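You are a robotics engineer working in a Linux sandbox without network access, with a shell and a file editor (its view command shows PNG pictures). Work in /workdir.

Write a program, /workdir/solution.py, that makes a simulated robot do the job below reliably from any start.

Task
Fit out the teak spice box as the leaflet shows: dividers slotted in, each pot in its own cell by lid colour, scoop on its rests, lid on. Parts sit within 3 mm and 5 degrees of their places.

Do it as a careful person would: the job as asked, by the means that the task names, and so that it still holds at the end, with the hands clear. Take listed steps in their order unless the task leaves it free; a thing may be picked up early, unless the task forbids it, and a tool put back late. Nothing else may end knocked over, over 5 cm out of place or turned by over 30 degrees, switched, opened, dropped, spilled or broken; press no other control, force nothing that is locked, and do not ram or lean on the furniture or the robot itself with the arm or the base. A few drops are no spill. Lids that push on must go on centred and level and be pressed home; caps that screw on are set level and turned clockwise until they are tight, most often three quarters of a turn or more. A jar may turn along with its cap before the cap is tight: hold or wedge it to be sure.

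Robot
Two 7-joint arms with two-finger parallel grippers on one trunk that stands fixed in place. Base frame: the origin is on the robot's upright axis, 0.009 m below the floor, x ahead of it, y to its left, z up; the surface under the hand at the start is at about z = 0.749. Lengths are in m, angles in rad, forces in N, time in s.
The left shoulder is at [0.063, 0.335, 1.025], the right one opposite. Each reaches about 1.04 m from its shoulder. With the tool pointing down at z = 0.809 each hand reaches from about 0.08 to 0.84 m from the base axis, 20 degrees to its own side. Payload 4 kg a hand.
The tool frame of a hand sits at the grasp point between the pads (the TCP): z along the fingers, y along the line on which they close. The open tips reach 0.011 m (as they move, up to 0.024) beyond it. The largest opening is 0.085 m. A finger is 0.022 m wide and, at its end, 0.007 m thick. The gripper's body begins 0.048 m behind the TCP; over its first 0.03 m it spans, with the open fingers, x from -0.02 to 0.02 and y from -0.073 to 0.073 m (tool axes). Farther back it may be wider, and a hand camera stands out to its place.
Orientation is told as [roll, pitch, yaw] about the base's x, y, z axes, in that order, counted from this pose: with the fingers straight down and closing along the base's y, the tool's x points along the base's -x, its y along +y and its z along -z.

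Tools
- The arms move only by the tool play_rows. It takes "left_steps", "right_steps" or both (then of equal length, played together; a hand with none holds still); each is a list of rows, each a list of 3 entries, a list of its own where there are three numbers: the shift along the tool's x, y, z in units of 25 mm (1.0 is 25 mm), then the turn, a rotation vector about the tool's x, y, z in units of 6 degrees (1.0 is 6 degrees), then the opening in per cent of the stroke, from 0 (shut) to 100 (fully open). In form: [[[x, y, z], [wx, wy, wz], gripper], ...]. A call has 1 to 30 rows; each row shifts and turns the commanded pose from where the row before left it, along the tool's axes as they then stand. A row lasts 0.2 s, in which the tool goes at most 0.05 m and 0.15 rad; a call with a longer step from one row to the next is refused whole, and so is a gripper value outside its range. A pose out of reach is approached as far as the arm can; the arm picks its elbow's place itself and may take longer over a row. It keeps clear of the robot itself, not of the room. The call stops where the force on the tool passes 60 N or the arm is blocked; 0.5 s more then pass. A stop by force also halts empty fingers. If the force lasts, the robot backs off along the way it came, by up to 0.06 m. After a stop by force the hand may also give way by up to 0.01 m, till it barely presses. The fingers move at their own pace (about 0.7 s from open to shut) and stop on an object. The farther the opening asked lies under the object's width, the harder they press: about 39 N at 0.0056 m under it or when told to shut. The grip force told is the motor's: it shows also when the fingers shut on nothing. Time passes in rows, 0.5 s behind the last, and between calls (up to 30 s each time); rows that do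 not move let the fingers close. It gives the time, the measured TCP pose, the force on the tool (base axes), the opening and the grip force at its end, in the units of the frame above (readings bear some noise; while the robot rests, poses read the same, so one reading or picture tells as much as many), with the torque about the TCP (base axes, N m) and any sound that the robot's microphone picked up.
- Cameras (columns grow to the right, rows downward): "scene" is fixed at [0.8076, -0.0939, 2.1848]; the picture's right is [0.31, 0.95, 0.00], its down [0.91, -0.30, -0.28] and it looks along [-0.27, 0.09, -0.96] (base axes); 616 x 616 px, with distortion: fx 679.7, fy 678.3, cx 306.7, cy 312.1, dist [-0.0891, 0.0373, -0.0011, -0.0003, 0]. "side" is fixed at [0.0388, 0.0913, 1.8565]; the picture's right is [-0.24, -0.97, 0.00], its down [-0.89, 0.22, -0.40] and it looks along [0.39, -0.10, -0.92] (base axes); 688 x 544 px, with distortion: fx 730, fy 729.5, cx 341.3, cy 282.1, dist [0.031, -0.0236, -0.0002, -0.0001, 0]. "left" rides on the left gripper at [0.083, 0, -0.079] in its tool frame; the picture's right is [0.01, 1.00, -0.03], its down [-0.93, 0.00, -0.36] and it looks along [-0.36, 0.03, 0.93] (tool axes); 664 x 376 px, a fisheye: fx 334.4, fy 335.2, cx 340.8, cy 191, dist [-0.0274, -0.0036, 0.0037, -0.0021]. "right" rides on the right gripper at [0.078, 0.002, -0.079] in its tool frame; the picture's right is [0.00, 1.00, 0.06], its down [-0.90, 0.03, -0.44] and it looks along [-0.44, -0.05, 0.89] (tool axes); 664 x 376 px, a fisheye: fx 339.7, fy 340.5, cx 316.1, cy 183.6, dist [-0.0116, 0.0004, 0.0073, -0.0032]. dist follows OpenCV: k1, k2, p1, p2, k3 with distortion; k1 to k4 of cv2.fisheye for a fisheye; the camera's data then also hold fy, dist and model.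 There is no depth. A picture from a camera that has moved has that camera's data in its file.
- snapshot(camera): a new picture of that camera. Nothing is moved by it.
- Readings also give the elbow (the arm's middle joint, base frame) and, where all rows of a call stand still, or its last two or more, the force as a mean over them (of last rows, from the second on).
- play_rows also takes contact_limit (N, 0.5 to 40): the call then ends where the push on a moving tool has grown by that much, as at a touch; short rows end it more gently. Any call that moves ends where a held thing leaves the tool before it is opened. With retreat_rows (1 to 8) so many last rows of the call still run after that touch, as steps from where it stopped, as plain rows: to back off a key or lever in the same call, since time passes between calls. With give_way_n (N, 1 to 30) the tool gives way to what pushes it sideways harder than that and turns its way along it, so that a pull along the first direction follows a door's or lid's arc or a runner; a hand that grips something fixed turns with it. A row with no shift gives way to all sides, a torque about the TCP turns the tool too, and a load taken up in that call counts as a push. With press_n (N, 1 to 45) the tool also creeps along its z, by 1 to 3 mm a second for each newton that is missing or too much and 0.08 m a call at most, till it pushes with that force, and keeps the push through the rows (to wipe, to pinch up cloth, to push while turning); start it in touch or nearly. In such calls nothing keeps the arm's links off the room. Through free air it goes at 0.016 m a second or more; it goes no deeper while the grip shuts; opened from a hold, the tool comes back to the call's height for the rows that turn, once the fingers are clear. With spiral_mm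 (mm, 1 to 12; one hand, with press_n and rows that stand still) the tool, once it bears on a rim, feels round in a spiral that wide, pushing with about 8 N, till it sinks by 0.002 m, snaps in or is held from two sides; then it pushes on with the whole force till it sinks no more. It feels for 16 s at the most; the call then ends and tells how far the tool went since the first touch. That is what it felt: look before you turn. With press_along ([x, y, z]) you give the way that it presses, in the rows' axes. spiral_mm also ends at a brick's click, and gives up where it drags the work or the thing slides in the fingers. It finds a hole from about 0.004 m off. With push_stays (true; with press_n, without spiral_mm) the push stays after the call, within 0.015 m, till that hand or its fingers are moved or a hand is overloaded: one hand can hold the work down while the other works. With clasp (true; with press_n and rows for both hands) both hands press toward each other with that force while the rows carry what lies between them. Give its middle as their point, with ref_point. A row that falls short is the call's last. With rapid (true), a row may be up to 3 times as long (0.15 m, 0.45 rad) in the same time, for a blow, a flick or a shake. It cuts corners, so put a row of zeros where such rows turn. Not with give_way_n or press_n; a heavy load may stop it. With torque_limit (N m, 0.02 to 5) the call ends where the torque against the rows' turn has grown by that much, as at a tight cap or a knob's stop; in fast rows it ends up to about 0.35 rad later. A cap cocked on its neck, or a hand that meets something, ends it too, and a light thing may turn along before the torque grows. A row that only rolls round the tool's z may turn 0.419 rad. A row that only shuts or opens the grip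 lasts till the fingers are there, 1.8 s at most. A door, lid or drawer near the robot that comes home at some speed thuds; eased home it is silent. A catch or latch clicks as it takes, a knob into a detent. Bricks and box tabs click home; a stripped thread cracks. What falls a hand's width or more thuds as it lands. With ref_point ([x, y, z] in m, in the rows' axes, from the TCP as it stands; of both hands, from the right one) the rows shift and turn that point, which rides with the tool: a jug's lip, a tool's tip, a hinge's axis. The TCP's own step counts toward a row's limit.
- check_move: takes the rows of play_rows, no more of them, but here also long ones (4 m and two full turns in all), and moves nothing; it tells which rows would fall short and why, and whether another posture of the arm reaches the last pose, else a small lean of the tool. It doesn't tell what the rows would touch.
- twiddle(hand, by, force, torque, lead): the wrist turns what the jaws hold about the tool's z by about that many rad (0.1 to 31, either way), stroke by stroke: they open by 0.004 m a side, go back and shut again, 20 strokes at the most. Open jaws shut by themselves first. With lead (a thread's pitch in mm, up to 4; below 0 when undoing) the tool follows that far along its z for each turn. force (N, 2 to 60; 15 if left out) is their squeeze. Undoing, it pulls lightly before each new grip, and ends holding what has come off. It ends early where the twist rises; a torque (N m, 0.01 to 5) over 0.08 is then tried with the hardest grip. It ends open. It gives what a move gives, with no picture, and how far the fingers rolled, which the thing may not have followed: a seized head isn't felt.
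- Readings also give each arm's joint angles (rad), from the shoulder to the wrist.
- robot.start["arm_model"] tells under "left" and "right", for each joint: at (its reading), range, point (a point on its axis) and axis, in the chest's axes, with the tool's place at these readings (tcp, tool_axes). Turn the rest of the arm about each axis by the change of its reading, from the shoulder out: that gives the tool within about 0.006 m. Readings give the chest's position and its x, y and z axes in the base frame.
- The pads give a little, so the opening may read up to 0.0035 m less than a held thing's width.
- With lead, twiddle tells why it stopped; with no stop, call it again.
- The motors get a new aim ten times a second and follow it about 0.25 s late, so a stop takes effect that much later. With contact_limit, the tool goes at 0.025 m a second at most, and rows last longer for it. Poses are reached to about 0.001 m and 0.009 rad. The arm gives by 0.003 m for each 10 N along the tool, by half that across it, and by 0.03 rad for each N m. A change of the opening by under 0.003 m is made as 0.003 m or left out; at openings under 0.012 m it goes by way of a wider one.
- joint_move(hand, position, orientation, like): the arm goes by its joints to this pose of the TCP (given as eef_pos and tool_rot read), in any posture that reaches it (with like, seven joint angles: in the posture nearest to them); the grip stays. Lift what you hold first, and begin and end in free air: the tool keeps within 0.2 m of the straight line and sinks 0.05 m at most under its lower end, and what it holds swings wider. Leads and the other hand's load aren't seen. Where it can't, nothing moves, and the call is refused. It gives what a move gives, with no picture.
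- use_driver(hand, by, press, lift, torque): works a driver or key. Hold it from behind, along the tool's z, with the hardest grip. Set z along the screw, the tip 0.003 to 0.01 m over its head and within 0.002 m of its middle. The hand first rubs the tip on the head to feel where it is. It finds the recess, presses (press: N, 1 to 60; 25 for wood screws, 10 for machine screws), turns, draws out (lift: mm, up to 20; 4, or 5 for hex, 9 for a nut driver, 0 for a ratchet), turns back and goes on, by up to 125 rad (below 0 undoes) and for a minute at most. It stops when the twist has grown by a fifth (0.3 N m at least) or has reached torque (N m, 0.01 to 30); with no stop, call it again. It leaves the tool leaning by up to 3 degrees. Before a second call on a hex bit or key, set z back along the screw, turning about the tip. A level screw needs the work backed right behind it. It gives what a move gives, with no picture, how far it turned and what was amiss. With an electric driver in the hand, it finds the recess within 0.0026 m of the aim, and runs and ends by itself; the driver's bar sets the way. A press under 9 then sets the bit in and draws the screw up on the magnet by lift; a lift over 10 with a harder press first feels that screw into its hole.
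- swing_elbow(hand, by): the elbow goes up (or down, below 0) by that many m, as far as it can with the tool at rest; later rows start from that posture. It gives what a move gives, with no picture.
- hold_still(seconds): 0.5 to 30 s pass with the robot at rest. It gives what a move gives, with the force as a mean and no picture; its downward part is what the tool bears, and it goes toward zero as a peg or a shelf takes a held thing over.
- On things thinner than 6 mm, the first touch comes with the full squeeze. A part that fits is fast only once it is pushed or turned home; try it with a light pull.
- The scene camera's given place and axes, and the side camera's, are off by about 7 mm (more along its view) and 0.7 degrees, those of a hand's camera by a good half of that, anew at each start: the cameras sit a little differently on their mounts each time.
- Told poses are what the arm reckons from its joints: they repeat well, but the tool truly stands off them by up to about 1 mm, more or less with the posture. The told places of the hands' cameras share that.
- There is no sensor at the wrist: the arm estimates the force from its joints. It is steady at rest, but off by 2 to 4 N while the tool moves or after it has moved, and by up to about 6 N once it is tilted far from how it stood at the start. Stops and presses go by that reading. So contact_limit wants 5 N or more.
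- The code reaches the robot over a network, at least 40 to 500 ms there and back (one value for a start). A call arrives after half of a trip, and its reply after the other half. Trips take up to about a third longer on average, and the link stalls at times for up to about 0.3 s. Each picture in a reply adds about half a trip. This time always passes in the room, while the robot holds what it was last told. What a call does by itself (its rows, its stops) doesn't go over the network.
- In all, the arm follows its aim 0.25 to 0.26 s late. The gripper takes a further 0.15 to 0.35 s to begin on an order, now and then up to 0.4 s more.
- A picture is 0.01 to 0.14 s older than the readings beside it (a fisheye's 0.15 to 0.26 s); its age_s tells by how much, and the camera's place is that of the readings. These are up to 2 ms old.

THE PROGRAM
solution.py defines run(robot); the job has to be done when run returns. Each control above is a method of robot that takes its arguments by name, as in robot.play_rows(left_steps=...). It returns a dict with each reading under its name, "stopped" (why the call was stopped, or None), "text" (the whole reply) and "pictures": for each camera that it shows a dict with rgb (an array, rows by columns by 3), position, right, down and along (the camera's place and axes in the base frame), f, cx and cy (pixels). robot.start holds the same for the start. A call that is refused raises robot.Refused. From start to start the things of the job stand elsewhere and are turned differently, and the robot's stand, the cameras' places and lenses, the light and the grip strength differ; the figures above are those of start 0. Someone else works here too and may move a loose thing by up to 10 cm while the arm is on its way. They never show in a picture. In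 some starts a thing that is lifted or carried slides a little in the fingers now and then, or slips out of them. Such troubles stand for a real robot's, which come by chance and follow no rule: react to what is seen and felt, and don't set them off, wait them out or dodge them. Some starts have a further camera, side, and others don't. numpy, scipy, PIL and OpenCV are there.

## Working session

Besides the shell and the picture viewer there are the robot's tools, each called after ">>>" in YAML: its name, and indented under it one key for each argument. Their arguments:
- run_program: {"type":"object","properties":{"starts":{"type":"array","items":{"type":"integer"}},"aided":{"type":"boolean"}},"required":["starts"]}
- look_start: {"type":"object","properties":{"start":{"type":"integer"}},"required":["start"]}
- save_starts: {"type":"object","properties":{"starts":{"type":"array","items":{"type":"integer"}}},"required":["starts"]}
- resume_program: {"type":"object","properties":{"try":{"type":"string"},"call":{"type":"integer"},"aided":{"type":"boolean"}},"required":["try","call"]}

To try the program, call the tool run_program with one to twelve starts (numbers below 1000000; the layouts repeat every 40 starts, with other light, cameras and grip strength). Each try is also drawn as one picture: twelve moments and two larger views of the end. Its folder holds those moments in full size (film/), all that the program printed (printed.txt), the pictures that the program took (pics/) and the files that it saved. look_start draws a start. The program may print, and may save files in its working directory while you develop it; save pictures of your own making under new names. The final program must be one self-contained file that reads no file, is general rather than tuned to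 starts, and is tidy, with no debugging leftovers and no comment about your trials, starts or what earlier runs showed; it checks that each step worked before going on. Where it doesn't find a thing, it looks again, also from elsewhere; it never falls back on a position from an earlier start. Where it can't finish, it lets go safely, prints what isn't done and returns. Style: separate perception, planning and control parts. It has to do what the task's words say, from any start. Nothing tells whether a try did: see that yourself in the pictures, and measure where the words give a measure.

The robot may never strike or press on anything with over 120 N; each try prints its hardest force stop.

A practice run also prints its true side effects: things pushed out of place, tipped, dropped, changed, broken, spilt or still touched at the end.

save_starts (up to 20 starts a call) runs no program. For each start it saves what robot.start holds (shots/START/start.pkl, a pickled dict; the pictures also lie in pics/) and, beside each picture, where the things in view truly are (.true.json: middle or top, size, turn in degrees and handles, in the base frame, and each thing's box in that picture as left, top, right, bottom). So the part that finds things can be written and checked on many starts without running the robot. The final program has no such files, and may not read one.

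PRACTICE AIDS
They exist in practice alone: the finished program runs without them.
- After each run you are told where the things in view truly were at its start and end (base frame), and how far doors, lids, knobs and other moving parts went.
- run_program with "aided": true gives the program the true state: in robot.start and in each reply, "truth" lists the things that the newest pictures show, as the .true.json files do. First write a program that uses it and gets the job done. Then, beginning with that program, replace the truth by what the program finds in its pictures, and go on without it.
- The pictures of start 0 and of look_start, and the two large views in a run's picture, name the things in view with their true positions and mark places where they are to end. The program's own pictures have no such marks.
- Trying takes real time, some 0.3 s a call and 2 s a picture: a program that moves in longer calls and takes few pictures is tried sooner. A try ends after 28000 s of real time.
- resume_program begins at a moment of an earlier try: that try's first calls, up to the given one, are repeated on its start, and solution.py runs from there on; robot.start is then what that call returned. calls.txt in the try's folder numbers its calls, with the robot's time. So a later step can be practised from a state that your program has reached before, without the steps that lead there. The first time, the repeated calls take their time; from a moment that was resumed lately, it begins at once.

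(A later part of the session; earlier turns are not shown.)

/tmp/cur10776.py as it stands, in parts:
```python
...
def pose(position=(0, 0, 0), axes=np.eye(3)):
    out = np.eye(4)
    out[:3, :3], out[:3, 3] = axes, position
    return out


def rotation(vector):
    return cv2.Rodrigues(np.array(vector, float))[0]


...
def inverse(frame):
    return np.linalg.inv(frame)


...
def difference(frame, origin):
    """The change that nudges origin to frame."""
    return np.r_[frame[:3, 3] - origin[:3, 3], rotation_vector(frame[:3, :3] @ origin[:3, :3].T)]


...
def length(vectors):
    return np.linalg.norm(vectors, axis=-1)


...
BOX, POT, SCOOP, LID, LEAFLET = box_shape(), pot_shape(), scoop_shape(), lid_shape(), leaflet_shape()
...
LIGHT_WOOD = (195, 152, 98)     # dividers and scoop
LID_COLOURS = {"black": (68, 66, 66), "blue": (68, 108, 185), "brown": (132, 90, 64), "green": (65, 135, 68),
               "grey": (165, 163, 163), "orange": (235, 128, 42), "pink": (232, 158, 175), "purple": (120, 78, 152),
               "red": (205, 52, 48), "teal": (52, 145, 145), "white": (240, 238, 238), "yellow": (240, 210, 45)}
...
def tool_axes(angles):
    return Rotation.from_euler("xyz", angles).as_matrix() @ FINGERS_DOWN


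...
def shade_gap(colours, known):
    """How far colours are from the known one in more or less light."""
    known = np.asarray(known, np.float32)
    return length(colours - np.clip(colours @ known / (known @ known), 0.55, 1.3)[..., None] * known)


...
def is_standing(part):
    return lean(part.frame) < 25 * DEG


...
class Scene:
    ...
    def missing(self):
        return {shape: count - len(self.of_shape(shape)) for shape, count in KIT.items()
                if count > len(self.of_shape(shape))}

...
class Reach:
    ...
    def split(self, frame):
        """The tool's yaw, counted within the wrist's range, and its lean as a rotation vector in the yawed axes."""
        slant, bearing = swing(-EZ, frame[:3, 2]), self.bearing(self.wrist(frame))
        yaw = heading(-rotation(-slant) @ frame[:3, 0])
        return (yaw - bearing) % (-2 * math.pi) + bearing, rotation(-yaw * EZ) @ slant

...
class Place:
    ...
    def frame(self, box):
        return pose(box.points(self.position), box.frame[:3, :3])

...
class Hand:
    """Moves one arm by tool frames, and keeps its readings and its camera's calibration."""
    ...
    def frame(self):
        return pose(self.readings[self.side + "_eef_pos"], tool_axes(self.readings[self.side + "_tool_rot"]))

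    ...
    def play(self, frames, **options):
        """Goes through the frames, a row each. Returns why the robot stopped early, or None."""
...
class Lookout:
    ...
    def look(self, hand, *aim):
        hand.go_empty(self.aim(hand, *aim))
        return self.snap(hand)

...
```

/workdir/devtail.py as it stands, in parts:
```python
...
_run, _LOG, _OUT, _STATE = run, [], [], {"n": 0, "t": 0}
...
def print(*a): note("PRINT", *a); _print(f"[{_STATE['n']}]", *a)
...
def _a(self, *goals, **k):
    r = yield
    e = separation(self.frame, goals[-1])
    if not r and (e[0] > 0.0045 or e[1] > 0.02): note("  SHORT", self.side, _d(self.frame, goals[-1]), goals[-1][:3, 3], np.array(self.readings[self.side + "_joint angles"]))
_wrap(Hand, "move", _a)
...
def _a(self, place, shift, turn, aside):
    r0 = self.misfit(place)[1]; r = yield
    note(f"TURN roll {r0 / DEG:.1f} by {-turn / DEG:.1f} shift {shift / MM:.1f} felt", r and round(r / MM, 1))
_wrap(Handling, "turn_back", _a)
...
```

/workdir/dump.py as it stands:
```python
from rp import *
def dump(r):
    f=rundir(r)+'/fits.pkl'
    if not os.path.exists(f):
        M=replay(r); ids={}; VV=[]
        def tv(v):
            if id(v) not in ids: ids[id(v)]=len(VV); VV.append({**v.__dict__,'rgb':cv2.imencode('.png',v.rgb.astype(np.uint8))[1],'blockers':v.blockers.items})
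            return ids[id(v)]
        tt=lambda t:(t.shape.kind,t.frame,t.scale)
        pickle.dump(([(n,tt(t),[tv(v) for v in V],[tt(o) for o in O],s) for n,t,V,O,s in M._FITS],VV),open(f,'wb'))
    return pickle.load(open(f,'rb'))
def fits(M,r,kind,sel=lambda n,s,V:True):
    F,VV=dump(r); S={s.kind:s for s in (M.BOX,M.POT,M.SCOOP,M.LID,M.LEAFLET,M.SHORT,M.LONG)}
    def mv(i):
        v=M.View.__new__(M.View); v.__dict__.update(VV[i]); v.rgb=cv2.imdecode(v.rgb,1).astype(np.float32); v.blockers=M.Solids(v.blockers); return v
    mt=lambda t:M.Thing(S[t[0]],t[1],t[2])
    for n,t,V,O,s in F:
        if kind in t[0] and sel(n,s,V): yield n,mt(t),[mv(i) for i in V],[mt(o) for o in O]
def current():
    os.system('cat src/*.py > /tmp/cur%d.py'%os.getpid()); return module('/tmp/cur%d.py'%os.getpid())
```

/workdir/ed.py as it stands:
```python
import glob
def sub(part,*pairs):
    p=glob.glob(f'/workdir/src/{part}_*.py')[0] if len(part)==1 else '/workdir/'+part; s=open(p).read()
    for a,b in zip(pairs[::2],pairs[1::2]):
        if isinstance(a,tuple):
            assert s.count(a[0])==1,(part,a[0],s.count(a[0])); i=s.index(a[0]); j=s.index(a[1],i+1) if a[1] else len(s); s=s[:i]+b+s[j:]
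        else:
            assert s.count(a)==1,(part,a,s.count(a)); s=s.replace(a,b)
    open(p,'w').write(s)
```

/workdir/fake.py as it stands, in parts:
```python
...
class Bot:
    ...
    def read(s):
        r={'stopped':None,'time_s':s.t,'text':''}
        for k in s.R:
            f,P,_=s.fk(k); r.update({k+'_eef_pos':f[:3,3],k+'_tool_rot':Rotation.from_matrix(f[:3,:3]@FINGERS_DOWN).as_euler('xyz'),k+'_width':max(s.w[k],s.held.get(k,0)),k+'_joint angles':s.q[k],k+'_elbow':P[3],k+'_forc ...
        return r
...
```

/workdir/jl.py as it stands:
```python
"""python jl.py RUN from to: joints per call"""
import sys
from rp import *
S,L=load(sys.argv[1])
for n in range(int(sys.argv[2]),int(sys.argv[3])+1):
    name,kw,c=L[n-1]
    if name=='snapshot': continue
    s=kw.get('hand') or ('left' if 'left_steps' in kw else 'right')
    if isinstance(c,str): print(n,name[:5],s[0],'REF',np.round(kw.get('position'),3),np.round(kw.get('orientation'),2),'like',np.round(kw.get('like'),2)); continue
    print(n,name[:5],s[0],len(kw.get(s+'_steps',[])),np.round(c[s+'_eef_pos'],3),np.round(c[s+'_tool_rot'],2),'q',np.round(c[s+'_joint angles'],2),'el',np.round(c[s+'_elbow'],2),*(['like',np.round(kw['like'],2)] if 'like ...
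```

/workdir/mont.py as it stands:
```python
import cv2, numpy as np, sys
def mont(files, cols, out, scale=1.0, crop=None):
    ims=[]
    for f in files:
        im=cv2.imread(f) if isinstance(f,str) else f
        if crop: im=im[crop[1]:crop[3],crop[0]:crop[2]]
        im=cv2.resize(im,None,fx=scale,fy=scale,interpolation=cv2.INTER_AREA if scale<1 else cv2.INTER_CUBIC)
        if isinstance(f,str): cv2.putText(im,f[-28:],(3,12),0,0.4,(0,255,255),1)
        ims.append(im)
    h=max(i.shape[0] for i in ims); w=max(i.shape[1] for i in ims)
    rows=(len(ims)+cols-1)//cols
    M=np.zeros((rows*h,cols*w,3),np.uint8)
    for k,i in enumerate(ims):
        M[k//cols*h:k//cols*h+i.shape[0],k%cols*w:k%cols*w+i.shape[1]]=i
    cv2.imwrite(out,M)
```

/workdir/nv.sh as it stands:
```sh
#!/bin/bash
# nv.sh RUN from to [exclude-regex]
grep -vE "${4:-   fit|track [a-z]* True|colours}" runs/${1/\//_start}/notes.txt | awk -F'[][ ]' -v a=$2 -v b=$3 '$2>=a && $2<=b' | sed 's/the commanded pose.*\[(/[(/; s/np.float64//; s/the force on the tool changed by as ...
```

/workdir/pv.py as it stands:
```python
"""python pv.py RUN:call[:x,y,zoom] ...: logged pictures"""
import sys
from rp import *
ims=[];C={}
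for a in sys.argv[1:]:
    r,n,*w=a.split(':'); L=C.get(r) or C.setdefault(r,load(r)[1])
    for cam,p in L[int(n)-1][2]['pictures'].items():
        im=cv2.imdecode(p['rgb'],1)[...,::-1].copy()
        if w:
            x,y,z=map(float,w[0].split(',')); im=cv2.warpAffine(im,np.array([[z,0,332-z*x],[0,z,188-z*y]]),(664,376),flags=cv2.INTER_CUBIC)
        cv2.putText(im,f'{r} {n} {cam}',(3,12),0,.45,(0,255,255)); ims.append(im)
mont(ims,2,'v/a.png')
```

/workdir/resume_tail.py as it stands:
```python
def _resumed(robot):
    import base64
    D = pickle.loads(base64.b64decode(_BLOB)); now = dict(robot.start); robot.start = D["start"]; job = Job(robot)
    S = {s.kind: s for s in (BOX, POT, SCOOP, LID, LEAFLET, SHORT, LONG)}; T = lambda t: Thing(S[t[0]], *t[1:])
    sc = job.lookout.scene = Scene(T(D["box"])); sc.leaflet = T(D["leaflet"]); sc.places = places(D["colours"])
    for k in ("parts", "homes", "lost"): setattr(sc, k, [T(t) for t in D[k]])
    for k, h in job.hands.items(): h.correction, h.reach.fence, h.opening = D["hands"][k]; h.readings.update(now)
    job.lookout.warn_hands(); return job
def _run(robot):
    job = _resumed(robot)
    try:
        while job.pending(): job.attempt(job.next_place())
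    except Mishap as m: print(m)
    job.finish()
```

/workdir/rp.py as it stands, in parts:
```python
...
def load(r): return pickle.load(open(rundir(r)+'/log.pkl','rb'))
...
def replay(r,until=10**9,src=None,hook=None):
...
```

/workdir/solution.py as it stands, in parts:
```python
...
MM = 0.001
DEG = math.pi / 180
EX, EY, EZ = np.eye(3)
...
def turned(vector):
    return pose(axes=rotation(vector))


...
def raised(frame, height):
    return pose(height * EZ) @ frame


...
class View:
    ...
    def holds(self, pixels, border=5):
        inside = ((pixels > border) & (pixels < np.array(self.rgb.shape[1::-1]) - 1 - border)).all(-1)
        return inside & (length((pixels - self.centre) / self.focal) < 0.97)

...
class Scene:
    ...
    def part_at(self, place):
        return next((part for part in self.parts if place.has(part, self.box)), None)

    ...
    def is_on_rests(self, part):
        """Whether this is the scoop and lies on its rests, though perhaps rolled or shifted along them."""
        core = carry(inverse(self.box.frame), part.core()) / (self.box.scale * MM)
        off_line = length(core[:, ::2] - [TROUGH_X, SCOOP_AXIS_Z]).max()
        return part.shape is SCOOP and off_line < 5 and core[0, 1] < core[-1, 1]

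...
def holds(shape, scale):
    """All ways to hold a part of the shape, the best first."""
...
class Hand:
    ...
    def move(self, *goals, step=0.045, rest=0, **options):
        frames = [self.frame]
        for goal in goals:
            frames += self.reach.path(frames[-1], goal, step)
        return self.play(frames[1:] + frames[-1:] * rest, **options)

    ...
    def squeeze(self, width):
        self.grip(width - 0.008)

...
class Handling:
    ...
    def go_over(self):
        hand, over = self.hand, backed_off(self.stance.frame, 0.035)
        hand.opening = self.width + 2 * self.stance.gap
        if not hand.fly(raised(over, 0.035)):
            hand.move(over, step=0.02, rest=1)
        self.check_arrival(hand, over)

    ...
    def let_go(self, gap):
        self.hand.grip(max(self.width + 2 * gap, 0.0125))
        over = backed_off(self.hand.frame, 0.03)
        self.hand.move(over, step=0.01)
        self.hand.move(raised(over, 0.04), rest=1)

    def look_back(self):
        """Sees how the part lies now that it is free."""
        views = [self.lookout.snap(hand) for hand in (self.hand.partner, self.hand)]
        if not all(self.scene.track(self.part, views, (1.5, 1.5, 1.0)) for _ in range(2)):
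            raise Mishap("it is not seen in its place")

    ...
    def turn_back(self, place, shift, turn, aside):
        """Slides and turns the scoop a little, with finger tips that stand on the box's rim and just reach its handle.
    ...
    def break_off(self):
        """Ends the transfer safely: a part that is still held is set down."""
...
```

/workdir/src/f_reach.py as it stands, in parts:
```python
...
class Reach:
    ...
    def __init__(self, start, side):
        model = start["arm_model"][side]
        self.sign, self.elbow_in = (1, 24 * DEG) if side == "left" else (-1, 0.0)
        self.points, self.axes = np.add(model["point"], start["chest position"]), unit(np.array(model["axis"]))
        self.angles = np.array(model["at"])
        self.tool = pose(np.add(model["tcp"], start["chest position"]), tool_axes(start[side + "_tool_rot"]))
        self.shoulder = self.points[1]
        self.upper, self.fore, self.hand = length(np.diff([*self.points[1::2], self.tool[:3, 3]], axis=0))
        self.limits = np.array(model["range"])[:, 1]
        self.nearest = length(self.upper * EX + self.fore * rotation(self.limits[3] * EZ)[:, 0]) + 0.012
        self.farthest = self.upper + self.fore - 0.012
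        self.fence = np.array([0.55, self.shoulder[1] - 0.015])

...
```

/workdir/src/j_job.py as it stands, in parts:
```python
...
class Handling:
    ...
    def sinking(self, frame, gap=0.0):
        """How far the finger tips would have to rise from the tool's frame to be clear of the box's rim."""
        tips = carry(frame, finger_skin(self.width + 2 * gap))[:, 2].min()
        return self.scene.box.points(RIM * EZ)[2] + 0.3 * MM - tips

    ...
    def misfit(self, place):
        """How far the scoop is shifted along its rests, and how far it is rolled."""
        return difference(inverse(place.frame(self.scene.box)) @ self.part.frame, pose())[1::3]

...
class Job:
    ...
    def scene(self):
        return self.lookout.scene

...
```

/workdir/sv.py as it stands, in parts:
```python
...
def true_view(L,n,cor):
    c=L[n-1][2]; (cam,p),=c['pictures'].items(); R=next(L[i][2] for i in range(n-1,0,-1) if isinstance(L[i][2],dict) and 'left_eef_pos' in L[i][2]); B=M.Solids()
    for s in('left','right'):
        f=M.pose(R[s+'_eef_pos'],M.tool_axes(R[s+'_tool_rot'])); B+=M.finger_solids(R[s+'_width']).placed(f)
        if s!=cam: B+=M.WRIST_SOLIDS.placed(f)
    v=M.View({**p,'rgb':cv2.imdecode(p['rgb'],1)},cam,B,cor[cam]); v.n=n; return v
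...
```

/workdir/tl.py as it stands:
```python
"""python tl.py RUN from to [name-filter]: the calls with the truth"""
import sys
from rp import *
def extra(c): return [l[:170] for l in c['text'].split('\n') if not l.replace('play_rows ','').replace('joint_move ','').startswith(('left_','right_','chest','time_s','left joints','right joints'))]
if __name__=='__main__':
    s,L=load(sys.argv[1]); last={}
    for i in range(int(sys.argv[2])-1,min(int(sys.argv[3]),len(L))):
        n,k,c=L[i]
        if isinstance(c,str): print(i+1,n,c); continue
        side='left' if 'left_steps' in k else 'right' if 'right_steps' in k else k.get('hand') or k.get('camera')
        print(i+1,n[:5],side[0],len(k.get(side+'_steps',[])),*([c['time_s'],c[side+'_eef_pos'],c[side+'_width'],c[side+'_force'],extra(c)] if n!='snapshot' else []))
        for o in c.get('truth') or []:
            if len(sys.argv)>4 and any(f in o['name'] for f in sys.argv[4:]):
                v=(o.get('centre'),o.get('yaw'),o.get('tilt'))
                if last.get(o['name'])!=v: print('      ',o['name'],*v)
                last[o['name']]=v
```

```bash
cd /workdir && cat > tb.py <<'E'
"""python tb.py RUN: per turn_back, what was asked and what the hand did"""
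import sys
from rp import *
def hook(M):
    H=M.Handling; tb=H.turn_back; play=M.Hand.play; lb=H.look_back; S={}
    def p(self,frames,**k):
        r=play(self,frames,**k); S.setdefault('f',[]).append((self.frame,frames[-1],self.readings[self.side+'_force'],self.width)); return r
    def t(self,place,shift,roll,aside):
        if 'place' not in S: print('hold',self.stance.hold.frame[:3,2],self.stance.hold.frame[:3,3]*1e3)
        S['f']=[]; S['place']=place; S['r0']=self.misfit(place); ret=tb(self,place,shift,roll,aside)
        home=place.frame(self.scene.box); out=[]; F=S['f']
        if len(F)>6:
            axis=M.inverse(F[2][0])@home; axis[1,3]=0
            for f,g,force,w in F[1:-1]:
                d=M.difference(M.inverse(home)@f@axis,M.pose()); out.append(f'{d[0]*1e3:4.1f} {d[2]*1e3:4.1f}')
            out.append(f'w{F[4][3]*1e3:.1f} {F[5][3]*1e3:.1f} yaw {np.degrees((M.inverse(home)@F[4][0])[1,1]):.1f}')
        S['txt']=f'{M._STATE["n"]} ask {-roll/M.DEG:4.1f} sink {self.sinking(F[1][0],.0025)*1e3:4.1f} | '+' | '.join(out); S['aim']=S['r0'][1]-roll; return ret
    def l(self):
        lb(self)
        if 'txt' in S: print(S.pop('txt'),f'from {S["r0"][1]/M.DEG:.0f} miss {(self.misfit(S["place"])[1]-S["aim"])/M.DEG:.1f}',flush=True)
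    H.turn_back=t; M.Hand.play=p; H.look_back=l
replay(sys.argv[1],hook=hook)
E
python tb.py 029/180
```

```text
hold [ 0.  0. -1.] [ 0.   -4.44 20.51]
28 ask 11.0 sink  0.6 | -0.3 -0.1 | -0.3 -0.0 | -0.1  2.5 | -0.1  0.3 | -0.1  0.4 |  2.8 30.9 | w11.2 17.3 yaw 0.0 from -74 miss -12.4
38 ask 11.0 sink  0.6 | -0.3 -0.1 | -0.1 -0.0 |  0.0  2.8 | -0.1  0.2 |  0.0  0.4 |  2.8 30.3 | w11.2 16.9 yaw 0.0 from -75 miss -11.4
48 ask 11.0 sink  0.7 | -0.1 -0.3 | -0.1 -0.0 | -1.0  2.6 |  0.0  0.6 |  0.1  0.6 |  2.8 30.9 | w11.2 15.8 yaw 0.0 from -75 miss -14.2
58 ask 11.0 sink  0.7 |  0.3 -0.2 | -0.0 -0.0 | -0.3  2.9 | -0.1  0.4 | -0.1  0.4 |  3.3 30.0 | w11.2 16.9 yaw 0.1 from -79 miss -6.5
68 ask 11.0 sink  0.8 |  0.2  0.0 |  0.0  0.0 | -0.1  2.8 | -0.4  0.2 | -0.0  0.2 |  3.1 30.8 | w11.2 15.8 yaw 0.1 from -74 miss -10.1
78 ask 11.0 sink  0.7 | -0.6 -0.4 | -0.3 -0.0 | -0.9  2.2 | -0.6 -0.3 | -0.7 -0.3 |  2.3 29.6 | w11.2 15.8 yaw -0.1 from -73 miss -6.3
88 ask 11.0 sink  0.7 | -0.2 -0.1 | -0.1 -0.0 | -0.0  2.7 | -0.6  0.5 | -0.6  0.5 |  2.1 30.4 | w11.2 16.9 yaw 0.0 from -69 miss -8.5
98 ask 11.0 sink  0.5 | -0.8 -0.4 | -0.4 -0.0 | -0.9  2.4 | -0.5 -0.4 | -0.5 -0.4 |  2.4 30.5 | w10.8 17.3 yaw -0.0 from -66 miss 8.9
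108 ask 11.0 sink  0.5 | -1.0 -0.5 | -0.4 -0.0 | -0.1  2.0 | -0.4 -0.1 | -0.4 -0.2 |  2.4 30.0 | w10.8 16.9 yaw -0.1 from -46 miss -10.9
118 ask 11.0 sink  0.4 | -0.5 -0.1 | -0.2 -0.0 | -0.5  2.3 | -0.2 -0.2 | -0.2 -0.2 |  2.8 30.3 | w11.2 15.8 yaw -0.1 from -46 miss 12.3
128 ask 11.0 sink  0.3 | -0.0 -0.3 |  0.1  0.0 | -0.7  2.8 | -0.1  0.2 | -0.1  0.2 |  2.8 30.1 | w11.2 16.9 yaw -0.1 from -23 miss -10.2
138 ask 11.0 sink  0.5 | -0.3 -0.1 | -0.0 -0.0 | -0.2  2.8 | -0.2  0.1 | -0.2  0.1 |  2.7 30.2 | w11.2 15.8 yaw -0.2 from -22 miss 4.6
152 ask  4.4 sink  0.2 |  0.1 -0.1 | -0.3 -0.0 |  0.4  3.0 |  0.3  0.5 |  0.3  0.6 |  1.4 30.9 | w11.2 16.6 yaw 0.0 from -4 miss -15.1
162 ask 11.0 sink  0.4 |  0.8  0.1 | -0.0 -0.0 |  0.7  2.9 |  0.2  0.6 |  0.2  0.6 |  3.9 31.0 | w11.2 15.8 yaw 0.3 from -15 miss -8.0
172 ask 11.0 sink  0.4 | -0.1 -0.0 | -0.3 -0.0 |  0.2  3.3 | -0.2  0.2 | -0.1  0.4 |  3.1 30.7 | w11.2 16.9 yaw 0.2 from -12 miss -9.7
182 ask 10.8 sink  0.4 | -0.4 -0.0 | -0.2 -0.0 | -0.2  2.9 | -0.1  0.2 | -0.1  0.2 |  2.4 30.7 | w11.2 17.3 yaw 0.2 from -11 miss -3.8
192 ask  3.8 sink  0.3 |  0.4 -0.1 | -0.2 -0.0 | -0.2  2.7 | -0.3  0.2 | -0.3  0.2 |  0.9 30.3 | w11.2 16.6 yaw 0.0 from -4 miss -9.2
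202 ask  9.2 sink  0.5 |  0.0 -0.1 |  0.0  0.0 | -0.7  3.2 |  0.1  0.6 |  0.1  0.6 |  2.0 31.0 | w11.2 15.8 yaw -0.2 from -9 miss -13.1
212 ask 11.0 sink  0.4 | -0.2 -0.1 | -0.1 -0.0 | -0.4  3.3 | -0.2  0.2 | -0.3  0.2 |  2.8 30.1 | w11.2 15.8 yaw 0.0 from -13 miss 6.4
222 ask -4.3 sink  0.4 |  0.7 -0.5 | -0.4  0.0 | -0.1  2.3 | -0.1  0.0 | -0.2  0.0 | -1.1 30.2 | w11.2 16.6 yaw -0.0 from 4 miss 3.9
232 ask -3.9 sink  0.2 |  0.1 -0.4 | -0.3  0.0 |  0.6  2.1 | -0.3 -0.1 | -0.3 -0.2 | -0.7 30.0 | w11.2 16.6 yaw -0.1 from 4 miss 2.2
diverged at 264: joint_move vs snapshot
```

```bash
cd /workdir && python - <<'E'
from ed import sub
sub('j', ('    def turn_back(self', '    def break_off(self'), '''    def turn_back(self, place, shift, turn, aside):
        """Slides and turns the scoop a little, with finger tips that stand on the box's rim and just reach its handle.

        It is let go in touch with its rests, as it would spin in dropping. Tells whether the tips kept hold of it."""
        hand, home, gap = self.hand, place.frame(self.scene.box), 2.5 * MM
        now = home @ pose(shift * EY)
        start = now @ turned(turn / 2 * EY) @ raised(self.stance.hold.frame, place.drop)
        hand.opening = self.width + 2 * gap
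        hand.move(raised(start, 0.006), step=0.02, rest=1)
        hand.move(raised(start, -0.012), step=0.002, contact_limit=6)
        if -MM < self.sinking(hand.frame, gap) < 3 * MM:
            hand.squeeze(self.width)
        if hand.holds(self.width):
            end = home @ pose(aside * EX) @ turned(-turn * EY) @ inverse(now) @ hand.frame
            hand.move(raised(end, 0.003), rest=1)
            hand.move(raised(end, -0.01), step=0.002, contact_limit=6)
        held = hand.holds(self.width)
        self.let_go(gap)
        return held

    def set_right(self, place):
        """Turns a scoop that lies rolled on its rests upright, step by step.

        Let go beside the middle of their notches, it rolls on. So what a turn misses corrects the aim of the next."""
        self.go_over()
        aside, most = 0.0, 11 * DEG
        for _ in range(20):
            if self.scene.is_on_rests(self.part) and not self.scene.part_at(place):
                shift, roll = self.misfit(place)
                turn = np.clip(roll, -most, most)
                held = self.turn_back(place, shift, turn, aside)
                self.look_back()
                missed = math.remainder(self.misfit(place)[1] - roll + turn, 2 * math.pi)
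                if held:
                    aside = np.clip(aside + missed * self.width / 6, -1.3 * MM, 1.3 * MM)
                else:
                    most *= 0.8

''')
E
python - <<'E'
s=open('/workdir/devtail.py').read()
s=s.replace('shift {shift / MM:.1f} felt", r and round(r / MM, 1))','shift {shift / MM:.1f} aside {aside / MM:.1f}", r)')
open('/workdir/devtail.py','w').write(s)
E
cat > rolls.sh <<'E'
#!/bin/bash
for d in runs/$1_*; do echo -n "${d##*start}: "; awk '/TURN/{printf "%.0f%s%s ", $5, ('${2:-0}' ? "(" $11 ")" : ""), ($12=="True" ? "" : "!")} /FINAL/{gsub(/[\[\],]/," "); printf "=> %.1f, under lid %s %.1f (%.1f %.1f)", $(NF-7), $6, $(NF-1), $(NF-5), $(NF-4)} END {print ""}' $d/notes.txt; done
E
cat src/*.py devtail.py states/026_180_558.py resume_tail.py > solution.py; python -m py_compile solution.py
```

```text
(no output)
```

>>> resume_program:
  try: "026_start180"
  call: 558

```text
start 180: the program ran to its end; ended at 1859 s after 185 calls; force stops 0; side effects: none; picture: runs/030_start180/film.png
truly, at the start (base frame, m): teak spice box middle [0.6, -0.03, 0.759], turned -96.0 degrees; short divider middle [0.387, -0.309, 0.76], turned 88.0 degrees; short divider middle [0.42, -0.311, 0.76], turned 88.0 degrees; short divider middle [0.454, -0.312, 0.76], turned 88.0 degrees; long divider middle [0.427, 0.279, 0.76], turned 92.0 degrees; long divider middle [0.46, 0.28, 0.76], turned 92.0 degrees; turmeric pot middle [0.718, 0.401, 0.775], turned -19.0 degrees; pepper pot middle [0.581, 0.168, 0.775], turned 25.0 degrees; chilli pot middle [0.651, 0.245, 0.775], turned -69.0 degrees; salt pot middle [0.579, 0.244, 0.775], turned 128.0 degrees; cardamom pot middle [0.7, 0.184, 0.775], turned 25.0 degrees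; urad dal pot middle [0.717, 0.314, 0.775], turned -174.0 degrees; cloves pot middle [0.641, 0.178, 0.775], turned 159.0 degrees; toor dal pot middle [0.56, 0.306, 0.775], turned 17.0 degrees; cumin pot middle [0.64, 0.302, 0.775], turned 71.0 degrees; hing pot middle [0.716, 0.245, 0.775], turned 116.0 degrees
truly, at the end (base frame, m): teak spice box middle [0.6, -0.031, 0.759], turned -96.0 degrees; short divider middle [0.614, -0.032, 0.762], turned -6.0 degrees; short divider middle [0.609, -0.087, 0.762], turned -6.0 degrees; short divider middle [0.62, 0.022, 0.762], turned 174.0 degrees; long divider middle [0.587, -0.03, 0.762], turned 84.0 degrees; long divider middle [0.642, -0.036, 0.762], turned 84.0 degrees; turmeric pot middle [0.68, 0.043, 0.777], turned -56.0 degrees; pepper pot middle [0.673, -0.012, 0.777], turned 3.0 degrees; chilli pot middle [0.667, -0.066, 0.777], turned -76.0 degrees; salt pot middle [0.661, -0.119, 0.777], turned 106.0 degrees; cardamom pot middle [0.624, 0.051, 0.777], turned 5.0 degrees; urad dal pot middle [0.618, -0.005, 0.777], turned 166.0 degrees; cloves pot middle [0.612, -0.061, 0.777], turned 139.0 degrees; toor dal pot middle [0.607, -0.115, 0.777], turned -5.0 degrees; cumin pot middle [0.569, 0.055, 0.777], turned 35.0 degrees; hing pot middle [0.563, 0.001, 0.777], turned 91.0 degrees
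[185] the spice box is fitted out
[185] real 515 cpu 21 elbow (0.285, 185)
```

```bash
cd /workdir && ./rolls.sh 030 1
```

```text
180: -73(0.0) -71(-0.3) -68(-0.6) -66(-0.9) -55(-0.9) -22(-0.1) -24(-0.6) -22(-0.9) -16(-1.0) 9(-0.6) 4(-0.4) 4(-0.3) 12(0.1) => 2.0, under lid True -0.2 (0.5 -0.1)
```

```bash
cd /workdir && grep -E "yellow" runs/026_start192/notes.txt | grep -vE "colours|=====|RESULT|PRINT" | sed 's/   */ /g; s/moved.*//; s/ x \[.*\] yellow/ yellow/' | cut -c1-130 | head -30; echo; ./nv.sh 026/180 128 160 "   fit|colours|track [a-z]+ True|lead" | cut -c1-170
```

```text
[47 144s] add pot 0.85 (np.float64(0.83), 244, 0.0) [760.1 430.8 769.1] lean 0.6 yellow [233.75 232.48 109.93]
[238 661s] track yellow False pot sup 0.75 0.75/93 
[238 661s] lose pot yellow
[258 740s] add pot 0.67 (np.float64(0.77), 287, 1.0) [760.2 431.3 767.9] lean 0.5 yellow [233.75 232.48 109.93]
[263 767s] track yellow False pot sup 0.75 0.75/93 
[263 767s] lose pot yellow
[278 834s] add pot 0.66 (np.float64(0.76), 284, 1.0) [760. 431.4 768.2] lean 0.5 yellow [233.75 232.48 109.93]
[281 858s] track yellow False pot sup 0.76 0.76/93 
[281 858s] lose pot yellow
[296 925s] add pot 0.68 (np.float64(0.78), 288, 1.0) [759.9 431.2 767.9] lean 0.3 yellow [233.75 232.48 109.93]
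[470 1321s] track yellow False pot sup 0.75 0.75/93 
[470 1321s] lose pot yellow
[485 1383s] add pot 0.68 (np.float64(0.78), 287, 1.0) [760. 431.3 767.9] lean 0.4 yellow [233.75 232.48 109.93]
[488 1406s] track yellow False pot sup 0.75 0.75/93 
[488 1406s] lose pot yellow
[503 1468s] add pot 0.67 (np.float64(0.77), 284, 1.0) [759.8 430.9 767.7] lean 0.4 yellow [243.79 229.19 53.77]
[506 1489s] track yellow True pot sup 0.75 0.75/93 
[524 1527s] track yellow True pot sup 0.80 0.80/75 0.77/81 
[524 1527s] track yellow True pot sup 0.80 0.80/75 0.77/81 
[529 1542s] track yellow True pot sup 0.80 0.81/87 0.74/63 

[136 345s] inserted [ 0.26 -0.63 0.52 -0.08 -0.55 -0.02] force [-2.2, -0.2, 4.9] width 4.7
[141 351s] track True long divider sup 0.83 0.75/39 0.85/38 moved [ 0.32 -1.66 -0.46 -0.05 -0.63 0.02]
[141 351s] track True long divider sup 0.81 0.74/48 0.83/53 moved [ 0.11 -1.82 0.1 0.03 -0.68 -0. ]
[141 351s] PRINT back long divider: it does not sit in its place
[141 351s] lose long divider 
[141 351s] survey [ 0.64 -0.04 0.76] cpu 60
[151 379s] track True box sup 0.67 0.64/155 0.67/166 0.71/170 0.60/157 moved [ 1.1 0.06 0.03 0.01 0. -0.01]
[151 379s] inspect [ 0.64 -0.03 0.76] long divider
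[157 423s] track True box sup 0.68 0.71/139 0.69/167 0.61/138 moved [-0.64 -0.05 -0.04 -0. -0.01 -0.05]
[157 423s] add long divider 0.80 ((0.79), 161, 0.1) [643.2 -35.9 763.5] lean 0.1 x [ 0.99 -0.11 0. ] z [-0. 0. 1.] None
[157 423s] RESULT back long divider [ 0.32 -0.79 1.07 0. 0.02 0.1 ]
[157 423s] ===== front long divider
[160 465s] track True long divider sup 0.65 0.65/78 moved [-1.13 -0.55 -1.18 -0. 0.42 -0.08]
[160 465s] take cost 1.20: left cost 0.18 gap 12.0 yaw -268 tilt 0 hold [ 0. -18.64 35.94] -> left cost 0.11 gap 6.0 yaw -276 tilt 0 hold [ 0. -18.64 35.94] 
```

```bash
cd /workdir && python - <<'E'
from ed import sub
sub('e', '''def is_another(pot, colour):
    """Whether the colour seen on its lid shows that this is not the pot it was taken for."""
    return colour is not None and is_standing(pot) and shade_gap(colour, pot.colour) > 55
''','''def shades(pot):
    """Its lid's colour as it was seen, perhaps with glare, and as such lids mostly look."""
    return tuple(pot.colour), LID_COLOURS[pot.label]


def is_another(pot, colour):
    """Whether the colour seen on its lid shows that this is not the pot it was taken for."""
    return colour is not None and is_standing(pot) and all(shade_gap(colour, shade) > 55 for shade in shades(pot))
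''','''        lost = [tuple(old.colour) for old in self.lost]
        return {LID: (), POT: tuple(lost) if len(lost) == self.missing().get(POT) else ()}.get(shape, (LIGHT_WOOD,))
''','''        lost = self.lost if len(self.lost) == self.missing().get(POT) else []
        return {LID: (), POT: sum(map(shades, lost), ())}.get(shape, (LIGHT_WOOD,))
''')
E
./nv.sh 026/190 114 200 "   fit|colours|track |lead|survey|inspect|lose|=====" | cut -c1-150; grep "add long" runs/026_start190/notes.txt | head -2 | cut -c1-150;  python tl.py 026/190 119 122 | cut -c1-100
```

```text
[116 292s] RESULT left short divider [-0.28 0.63 -1.53 0.88 -0.1 -0.19]
[119 329s] take cost 5.84: left cost 4.17 gap 2.5 yaw -266 tilt 0 hold [ 0. -19.22 43.63] -> left cost 0.09 gap 6.0 yaw -268 tilt 0 hold [ 0. -19.22 4
[122 353s] STOP stopped in row 11 (left hand): contact; [('left', [-1.8, -0.4, 2.9])]
[125 358s] PRINT back long divider: the fingers met something on their way down
[140 424s] add long divider 0.82 ((0.8), 234, 0.0) [312.4 322.3 765.7] lean 0.2 x [1. 0.06 0. ] z [-0. -0. 1.] None
[140 424s] RESULT back long divider None
[143 464s] take cost 8.11: left cost 6.67 gap 2.5 yaw -267 tilt 0 hold [ 0. 16.47 43.63] -> left cost 0.11 gap 6.0 yaw -268 tilt 0 hold [ 0. 16.47 43.
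[146 491s] STOP stopped in row 12 (left hand): contact; [('left', [-0.8, 0.0, 2.4])]
[149 496s] PRINT back long divider: the fingers met something on their way down
[164 561s] add long divider 0.82 ((0.8), 229, 0.0) [312.5 322.5 765.8] lean 0.3 x [1. 0.06 0. ] z [-0. -0. 1.] None
[164 561s] RESULT back long divider None
[167 600s] take cost 11.98: left cost 9.50 gap 2.5 yaw -87 tilt 10 hold [ 0. 31.57 37.32] -> left cost 0.42 gap 6.0 yaw -88 tilt 10 hold [ 0. 31.57 37
[170 630s] STOP stopped in row 10 (left hand): contact; [('left', [-0.9, 0.0, 2.9])]
[173 635s] PRINT back long divider: the fingers met something on their way down
[189 707s] add long divider 0.81 ((0.79), 229, 0.0) [312.4 323. 766.5] lean 0.5 x [1. 0.06 0.01] z [-0.01 -0. 1. ] None
[189 707s] RESULT back long divider None
[195 764s] take cost 12.84: right cost 7.27 gap 2.5 yaw -87 tilt 40 hold [ -0. -40.2 43.06] -> right cost 0.41 gap 6.0 yaw -88 tilt 40 hold [ -0. -40.
[47 130s] add long divider 0.84 (np.float64(0.82), 312, 0.0) [291.1 320.1 764.3] lean 0.4 x [1.   0.06 0.01] z [-0.01 -0.    1.  ]  None
[47 130s] add long divider 0.82 (np.float64(0.8), 312, 0.0) [312.  323.3 764.8] lean 0.0 x [ 1.    0.06 -0.  ] z [0. 0. 1.]  None
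119 snaps l 0
120 play_ l 19 348.3 [0.3138, 0.3033, 0.8656] 0.0096 [-1.2, -0.4, 1.0] []
121 play_ l 5 350.0 [0.3128, 0.3026, 0.8291] 0.0096 [-0.6, 0.2, 2.1] []
122 play_ l 13 353.3 [0.3232, 0.2935, 0.8032] 0.0096 [-1.8, -0.4, 2.9] ["stopped in row 11 (left han
```

```bash
cd /workdir && python jl.py 026/190 119 125 | cut -c1-170;  python jl.py 026/190 144 146 | cut -c1-170; python jl.py 026/190 168 170 | cut -c1-170; python jl.py 026/194 51 53 | cut -c1-170; python jl.py 026/194 153 155 | cut -c1-170; python pv.py 026/190:119 026/194:152
```

```text
120 play_ l 19 [0.314 0.303 0.866] [-0.    0.    1.63] q [-0.07  0.2  -0.2   2.36  0.07  0.58  1.33] el [0.14 0.34 1.44] 
121 play_ l 5 [0.313 0.303 0.829] [-0.    0.    1.63] q [-0.04  0.31 -0.17  2.42  0.13  0.42  1.27] el [0.19 0.34 1.43] 
122 play_ l 13 [0.323 0.294 0.803] [-0.    0.    1.63] q [ 0.03  0.41 -0.13  2.41  0.17  0.32  1.21] el [0.23 0.33 1.41] STOP
123 play_ l 2 [0.323 0.294 0.803] [-0.    0.    1.63] q [ 0.03  0.41 -0.13  2.41  0.17  0.32  1.21] el [0.23 0.33 1.41] 
124 play_ l 7 [0.323 0.293 0.833] [-0.    0.    1.63] q [-0.01  0.32 -0.18  2.38  0.13  0.45  1.24] el [0.19 0.34 1.43] 
125 play_ l 4 [0.324 0.293 0.873] [-0.    0.    1.63] q [-0.06  0.2  -0.22  2.32  0.07  0.62  1.29] el [0.14 0.34 1.44] 
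144 play_ l 19 [0.311 0.339 0.865] [0.   0.   1.63] q [-0.23  0.2  -0.22  2.37  0.08  0.58  1.46] el [0.14 0.35 1.44] 
145 play_ l 5 [0.311 0.338 0.83 ] [ 0.   -0.01  1.62] q [-0.18  0.31 -0.18  2.42  0.15  0.42  1.39] el [0.18 0.36 1.43] 
146 play_ l 13 [0.324 0.329 0.803] [-0.01 -0.    1.63] q [-0.1   0.41 -0.14  2.43  0.19  0.3   1.31] el [0.23 0.35 1.41] STOP
168 play_ l 20 [0.31  0.353 0.859] [ 0.   -0.17 -1.52] q [-0.3   0.23  0.    2.37 -0.3   0.6  -1.06] el [0.15 0.36 1.43] 
169 play_ l 5 [0.31  0.354 0.824] [ 0.   -0.17 -1.51] q [-0.33  0.34 -0.03  2.42 -0.38  0.44 -0.98] el [0.19 0.38 1.42] 
170 play_ l 13 [0.322 0.348 0.805] [ 0.   -0.17 -1.51] q [-0.32  0.42 -0.06  2.41 -0.41  0.37 -0.98] el [0.22 0.39 1.41] STOP
51 play_ r 20 [ 0.366 -0.328  0.858] [ 0.01 -0.    1.63] q [-0.01  0.31 -0.    2.22 -0.    0.62 -1.51] el [ 0.19 -0.34  1.42] 
52 play_ r 5 [ 0.366 -0.328  0.824] [-0.   -0.01  1.62] q [-0.01  0.4  -0.    2.27 -0.02  0.47 -1.5 ] el [ 0.22 -0.34  1.41] 
53 play_ r 13 [ 0.367 -0.327  0.798] [ 0.   -0.    1.62] q [ 0.01  0.47  0.01  2.29 -0.01  0.38 -1.51] el [ 0.25 -0.33  1.4 ] STOP
153 play_ l 20 [0.304 0.308 0.86 ] [ 0.   -0.18  1.65] q [ 0.93  0.28  0.77  2.38 -0.04  0.6   1.35] el [0.14 0.24 1.43] 
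154 play_ l 5 [0.302 0.307 0.824] [ 0.   -0.17  1.64] q [ 0.8   0.39  0.65  2.44 -0.16  0.45  1.46] el [0.18 0.22 1.41] 
155 play_ l 13 [0.313 0.295 0.806] [-0.   -0.17  1.64] q [ 0.76  0.45  0.57  2.42 -0.22  0.39  1.47] el [0.2  0.21 1.4 ] STOP
```

View /workdir/v/a.png

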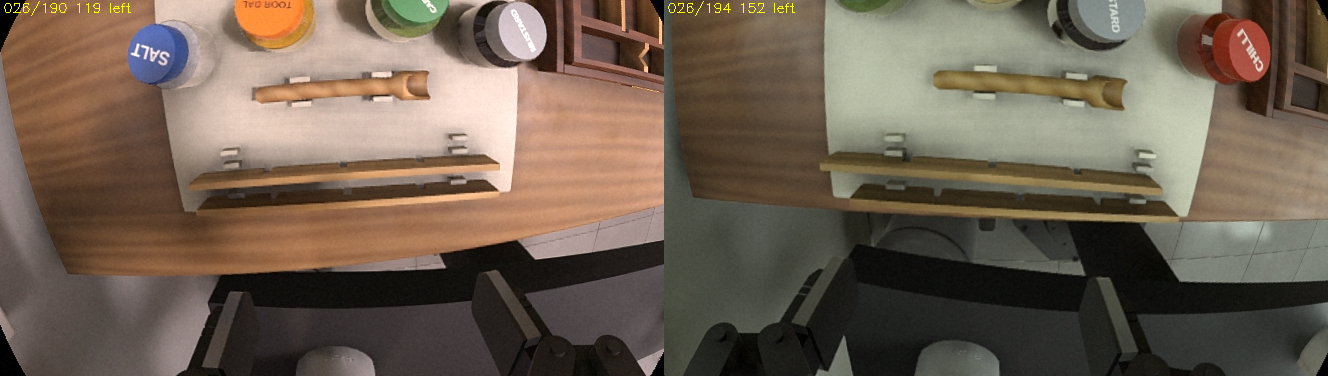

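```bash
cd /workdir && python - <<'E'
from rp import *
from tl import extra
np.set_printoptions(precision=2,suppress=True)
for r,ns in (('026/190',(121,122,146)),('026/194',(53,155))):
    L=load(r)[1]
    for n in ns:
        k,c=L[n-1][1:]; rows=k.get('left_steps') or k['right_steps']
        print(n,np.sum([x[0] for x in rows],0)*25,[l[:400] for l in c['text'].split('\n') if not l.replace('play_rows ','').startswith(('left_','right_','chest','time_s'))])
E
grep -h "SHORT" runs/02[56]*/notes.txt | sed 's/   */ /g' | cut -c1-170 | head
```

```text
121 [ 0.3   1.   35.93] ["left joints allow a turn about the tool's z of: [3.491, -6.283]"]
122 [-0.42 -0.12 34.44] ["left joints allow a turn about the tool's z of: [3.142, -5.76]", "stopped in row 11 (left hand): the force on the tool changed by as much as was asked; the commanded pose now lies on the row's line, as far along as the tool got"]
146 [ 0.08 -0.43 34.79] ["left joints allow a turn about the tool's z of: [2.967, -5.934]", "stopped in row 12 (left hand): the force on the tool changed by as much as was asked; the commanded pose now lies on the row's line, as far along as the tool got"]
53 [ 0.34 -0.59 35.19] ["right joints allow a turn about the tool's z of: [2.793, -5.934]", "stopped in row 11 (right hand): the force on the tool changed by as much as was asked; the commanded pose now lies on the row's line, as far along as the tool got"]
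155 [ 5.74 -0.72 33.6 ] ["left joints allow a turn about the tool's z of: [3.316, -5.76]", "stopped in row 9 (left hand): the force on the tool changed by as much as was asked; the commanded pose now lies on the row's line, as far along as the tool got"]
[646 1551s] SHORT right [ 0.06 0.26 -14.9 -0.13 0.1 -0.02] [ 0.72 -0.03 0.86] [ 0.51 1.06 0.23 0.75 -0.17 1.18 -0.23]
[494 1132s] SHORT right [ -0.11 -0.14 -11.9 -0.22 0.72 -0.02] [ 0.66 -0.01 0.86] [ 0.53 0.92 0.01 1.04 0.07 1. -0.41]
[514 1055s] SHORT right [ -0.09 -0.06 -11.5 0. 0. 0. ] [0.65 0.02 0.89] [ 0.58 0.91 0.04 0.99 0.05 1.08 -0.46]
[524 1150s] SHORT right [ -0.01 -0.09 -11.2 0.03 -0.11 -0. ] [ 0.54 -0.02 0.86] [ 0.48 0.8 -0.18 1.31 0.16 1.05 -0.39]
[502 1166s] SHORT right [ -1.09 -0.56 -11.1 0.04 0.47 0.46] [ 0.6 -0.04 0.87] [ 0.38 0.9 -0.24 1.09 0.21 1.18 -0.45]
[511 1074s] SHORT right [ 0.03 -0.02 -10.6 0. 0. 0. ] [ 0.59 -0.1 0.86] [ 0.22 0.84 -0.39 1.27 0.33 1.09 -0.39]
[93 222s] SHORT right [ 1.26 -0.6 0.78 0.2 -1.04 -0.45] [ 0.5 -0.01 0.83] [ 0.39 1.41 -0.36 0.33 -0.07 2.05 -0.63]
[103 233s] SHORT right [ 2.8 -0.6 -29. 0.46 -0.94 -0.82] [ 0.5 -0.01 0.85] [ 0.39 1.41 -0.3 0.33 -0.12 2.05 -0.61]
[210 622s] SHORT left [ 3.37 -0.12 -6.28 0.08 0.46 -0.5 ] [0.37 0.33 0.81] [ 0.83 0.69 1.11 2.33 -1. 0.7 -0.6 ]
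[526 1118s] SHORT right [ -0.13 -0.35 -11.8 -0.08 0.39 0. ] [ 0.61 -0.06 0.87] [ 0.33 0.89 -0.25 1.09 0.21 1.18 -0.37]
```

```bash
cd /workdir && cat > drift.py <<'E'
from dump import *
M=current(); np.set_printoptions(precision=2,suppress=True,linewidth=200)
for d in sorted(sum((glob.glob(f'runs/{a}_*') for a in sys.argv[1:]),[])):
    st,L=load(d); prev=st
    for i,(n,k,c) in enumerate(L):
        if isinstance(c,str): continue
        if n=='play_rows':
            s='left' if 'left_steps' in k else 'right'; F=lambda r:M.pose(r[s+'_eef_pos'],M.tool_axes(r[s+'_tool_rot'])); f=F(prev); P=[f[:3,3]]
            for a,b,g in k[s+'_steps']: f=f@M.pose(np.multiply(a,.025),M.rotation(np.multiply(b,6*M.DEG))); P+=list(np.linspace(P[-1],f[:3,3],8))
            e=np.array(c[s+'_eef_pos'])-P; e=e[M.length(e).argmin()]; q=np.array(c[s+'_joint angles'])
            if M.length(e)>.004 and 'press_n' not in k or (q[3]>2.4 and 'contact_limit' in k): print(d[5:].replace('_start','/'),i+1,s[0],np.round(e*1e3),np.array(c[s+'_eef_pos']),q,np.array(c[s+'_elbow']),'STOP' if c['stopped'] else '')
        if 'left_eef_pos' in c: prev=c
print(st['arm_model']['left']['range'])
E
python drift.py 024 025 026
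```

```text
024/120 53 r [ 1. -0. -0.] [ 0.29 -0.3   0.79] [ 0.07  0.6  -0.6   2.4   0.97  0.74 -0.05] [ 0.3  -0.32  1.37] 
024/120 150 l [ 0. -0.  0.] [0.32 0.34 0.79] [ 0.61  0.56  0.9   2.44 -0.95  0.54 -0.35] [0.25 0.2  1.38] 
024/120 258 l [ 0. -1.  4.] [0.45 0.28 0.83] [ 0.56  0.56  0.61  2.   -0.48  0.71  0.61] [0.26 0.21 1.38] 
024/122 76 r [0. 1. 0.] [ 0.24 -0.29  0.79] [ 0.3   0.72 -0.68  2.44  0.96  0.91 -0.32] [ 0.33 -0.25  1.34] 
024/122 122 l [-0. -0.  0.] [0.31 0.33 0.79] [-0.13  0.45  0.11  2.45 -0.64  0.36 -0.68] [0.24 0.36 1.4 ] 
024/123 119 r [-1. -0. -0.] [ 0.29 -0.3   0.79] [ 0.24  0.58 -0.39  2.41  0.93  0.63  0.04] [ 0.28 -0.28  1.38] 
024/123 165 l [-0. -0. -0.] [0.3  0.26 0.79] [ 0.77  0.5   0.39  2.44 -0.07  0.3   1.26] [0.21 0.19 1.39] 
024/130 205 r [ 2. -0.  5.] [0.5  0.25 0.79] [ 1.23  1.14  0.06  1.07  0.88  0.88 -0.25] [0.19 0.03 1.2 ] 
024/139 55 r [-0.  0. -0.] [ 0.28 -0.36  0.78] [-0.88  0.67 -0.21  2.4  -0.62  0.5  -0.31] [ 0.22 -0.53  1.36] 
024/139 106 r [ 0.  0. -0.] [ 0.32 -0.33  0.78] [-0.04  0.54 -0.28  2.42  0.87  0.4   0.39] [ 0.27 -0.34  1.39] 
024/139 152 l [ 0.  0. -0.] [0.32 0.24 0.78] [ 0.63  0.52  0.41  2.43 -0.75  0.3   2.03] [0.23 0.21 1.39] 
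024/149 572 r [ 4.  0. -1.] [0.63 0.21 0.84] [ 0.48  1.03 -0.09  1.4  -1.75  0.56  2.  ] [ 0.38 -0.17  1.24] 
025/168 528 r [ 4.  0. -2.] [ 0.73 -0.37  1.31] [-0.18  0.27 -0.1   1.13 -0.09  0.79  0.13] [ 0.17 -0.35  1.43] 
025/175 182 l [-0. -0.  0.] [0.33 0.3  0.78] [ 0.2   0.51  0.11  2.42 -0.23  0.22 -1.33] [0.26 0.3  1.39] 
025/175 208 l [-1. -0.  6.] [0.37 0.33 0.78] [ 0.76  0.74  1.03  2.36 -1.15  0.64 -0.48] [0.27 0.14 1.33] 
026/173 176 l [-0.  1. -0.] [0.35 0.41 0.77] [-0.13  0.55  0.25  2.48 -1.7   0.2   0.54] [0.28 0.37 1.38] 
026/173 177 l [2. 0. 6.] [0.36 0.41 0.77] [-0.15  0.53  0.22  2.48 -1.62  0.18  0.46] [0.27 0.37 1.39] 
026/173 178 l [-2.  1. -6.] [0.35 0.41 0.77] [-0.15  0.55  0.23  2.48 -1.67  0.19  0.51] [0.28 0.37 1.38] 
026/173 315 r [ 4.  0. -3.] [0.46 0.27 0.87] [ 1.06  1.04  0.15  0.72 -0.05  1.2  -0.51] [ 0.24 -0.01  1.24] 
026/173 379 l [ 2. -0.  6.] [0.49 0.35 0.81] [ 0.1   0.56  0.2   2.04 -0.25  0.43  0.82] [0.28 0.31 1.38] 
026/175 157 l [-0. -0. -0.] [0.34 0.33 0.78] [ 0.51  0.59  0.7   2.43 -1.02  0.44 -0.38] [0.27 0.22 1.37] 
026/188 99 r [-1. -0.  0.] [ 0.28 -0.32  0.79] [ 0.16  0.55 -0.38  2.41  0.84  0.64  0.07] [ 0.28 -0.3   1.39] 
026/190 122 l [-0.  1.  0.] [0.32 0.29 0.8 ] [ 0.03  0.41 -0.13  2.41  0.17  0.32  1.21] [0.23 0.33 1.41] STOP
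026/190 146 l [ 1. -0. -0.] [0.32 0.33 0.8 ] [-0.1   0.41 -0.14  2.43  0.19  0.3   1.31] [0.23 0.35 1.41] STOP
026/190 170 l [-0.  0.  0.] [0.32 0.35 0.8 ] [-0.32  0.42 -0.06  2.41 -0.41  0.37 -0.98] [0.22 0.39 1.41] STOP
026/190 232 l [ 0. -0.  0.] [0.31 0.3  0.79] [ 0.21  0.45  0.14  2.46 -0.26  0.24  1.68] [0.24 0.3  1.4 ] 
026/194 155 l [ 1. -0.  0.] [0.31 0.29 0.81] [ 0.76  0.45  0.57  2.42 -0.21  0.39  1.47] [0.2  0.21 1.4 ] STOP
026/194 182 l [ 0. -0. -0.] [0.31 0.33 0.81] [ 0.99  0.58  0.83  2.41 -0.2   0.43 -1.69] [0.2  0.14 1.37] STOP
026/194 240 l [0. 0. 1.] [0.3  0.31 0.79] [0.5  0.47 0.27 2.46 0.16 0.28 1.09] [0.23 0.24 1.4 ] 
[[-3.05433, 3.05433], [-2.19911, 2.19911], [-3.05433, 3.05433], [0.03491, 2.53073], [-3.05433, 3.05433], [-2.04204, 2.04204], [-3.05433, 3.05433]]
```

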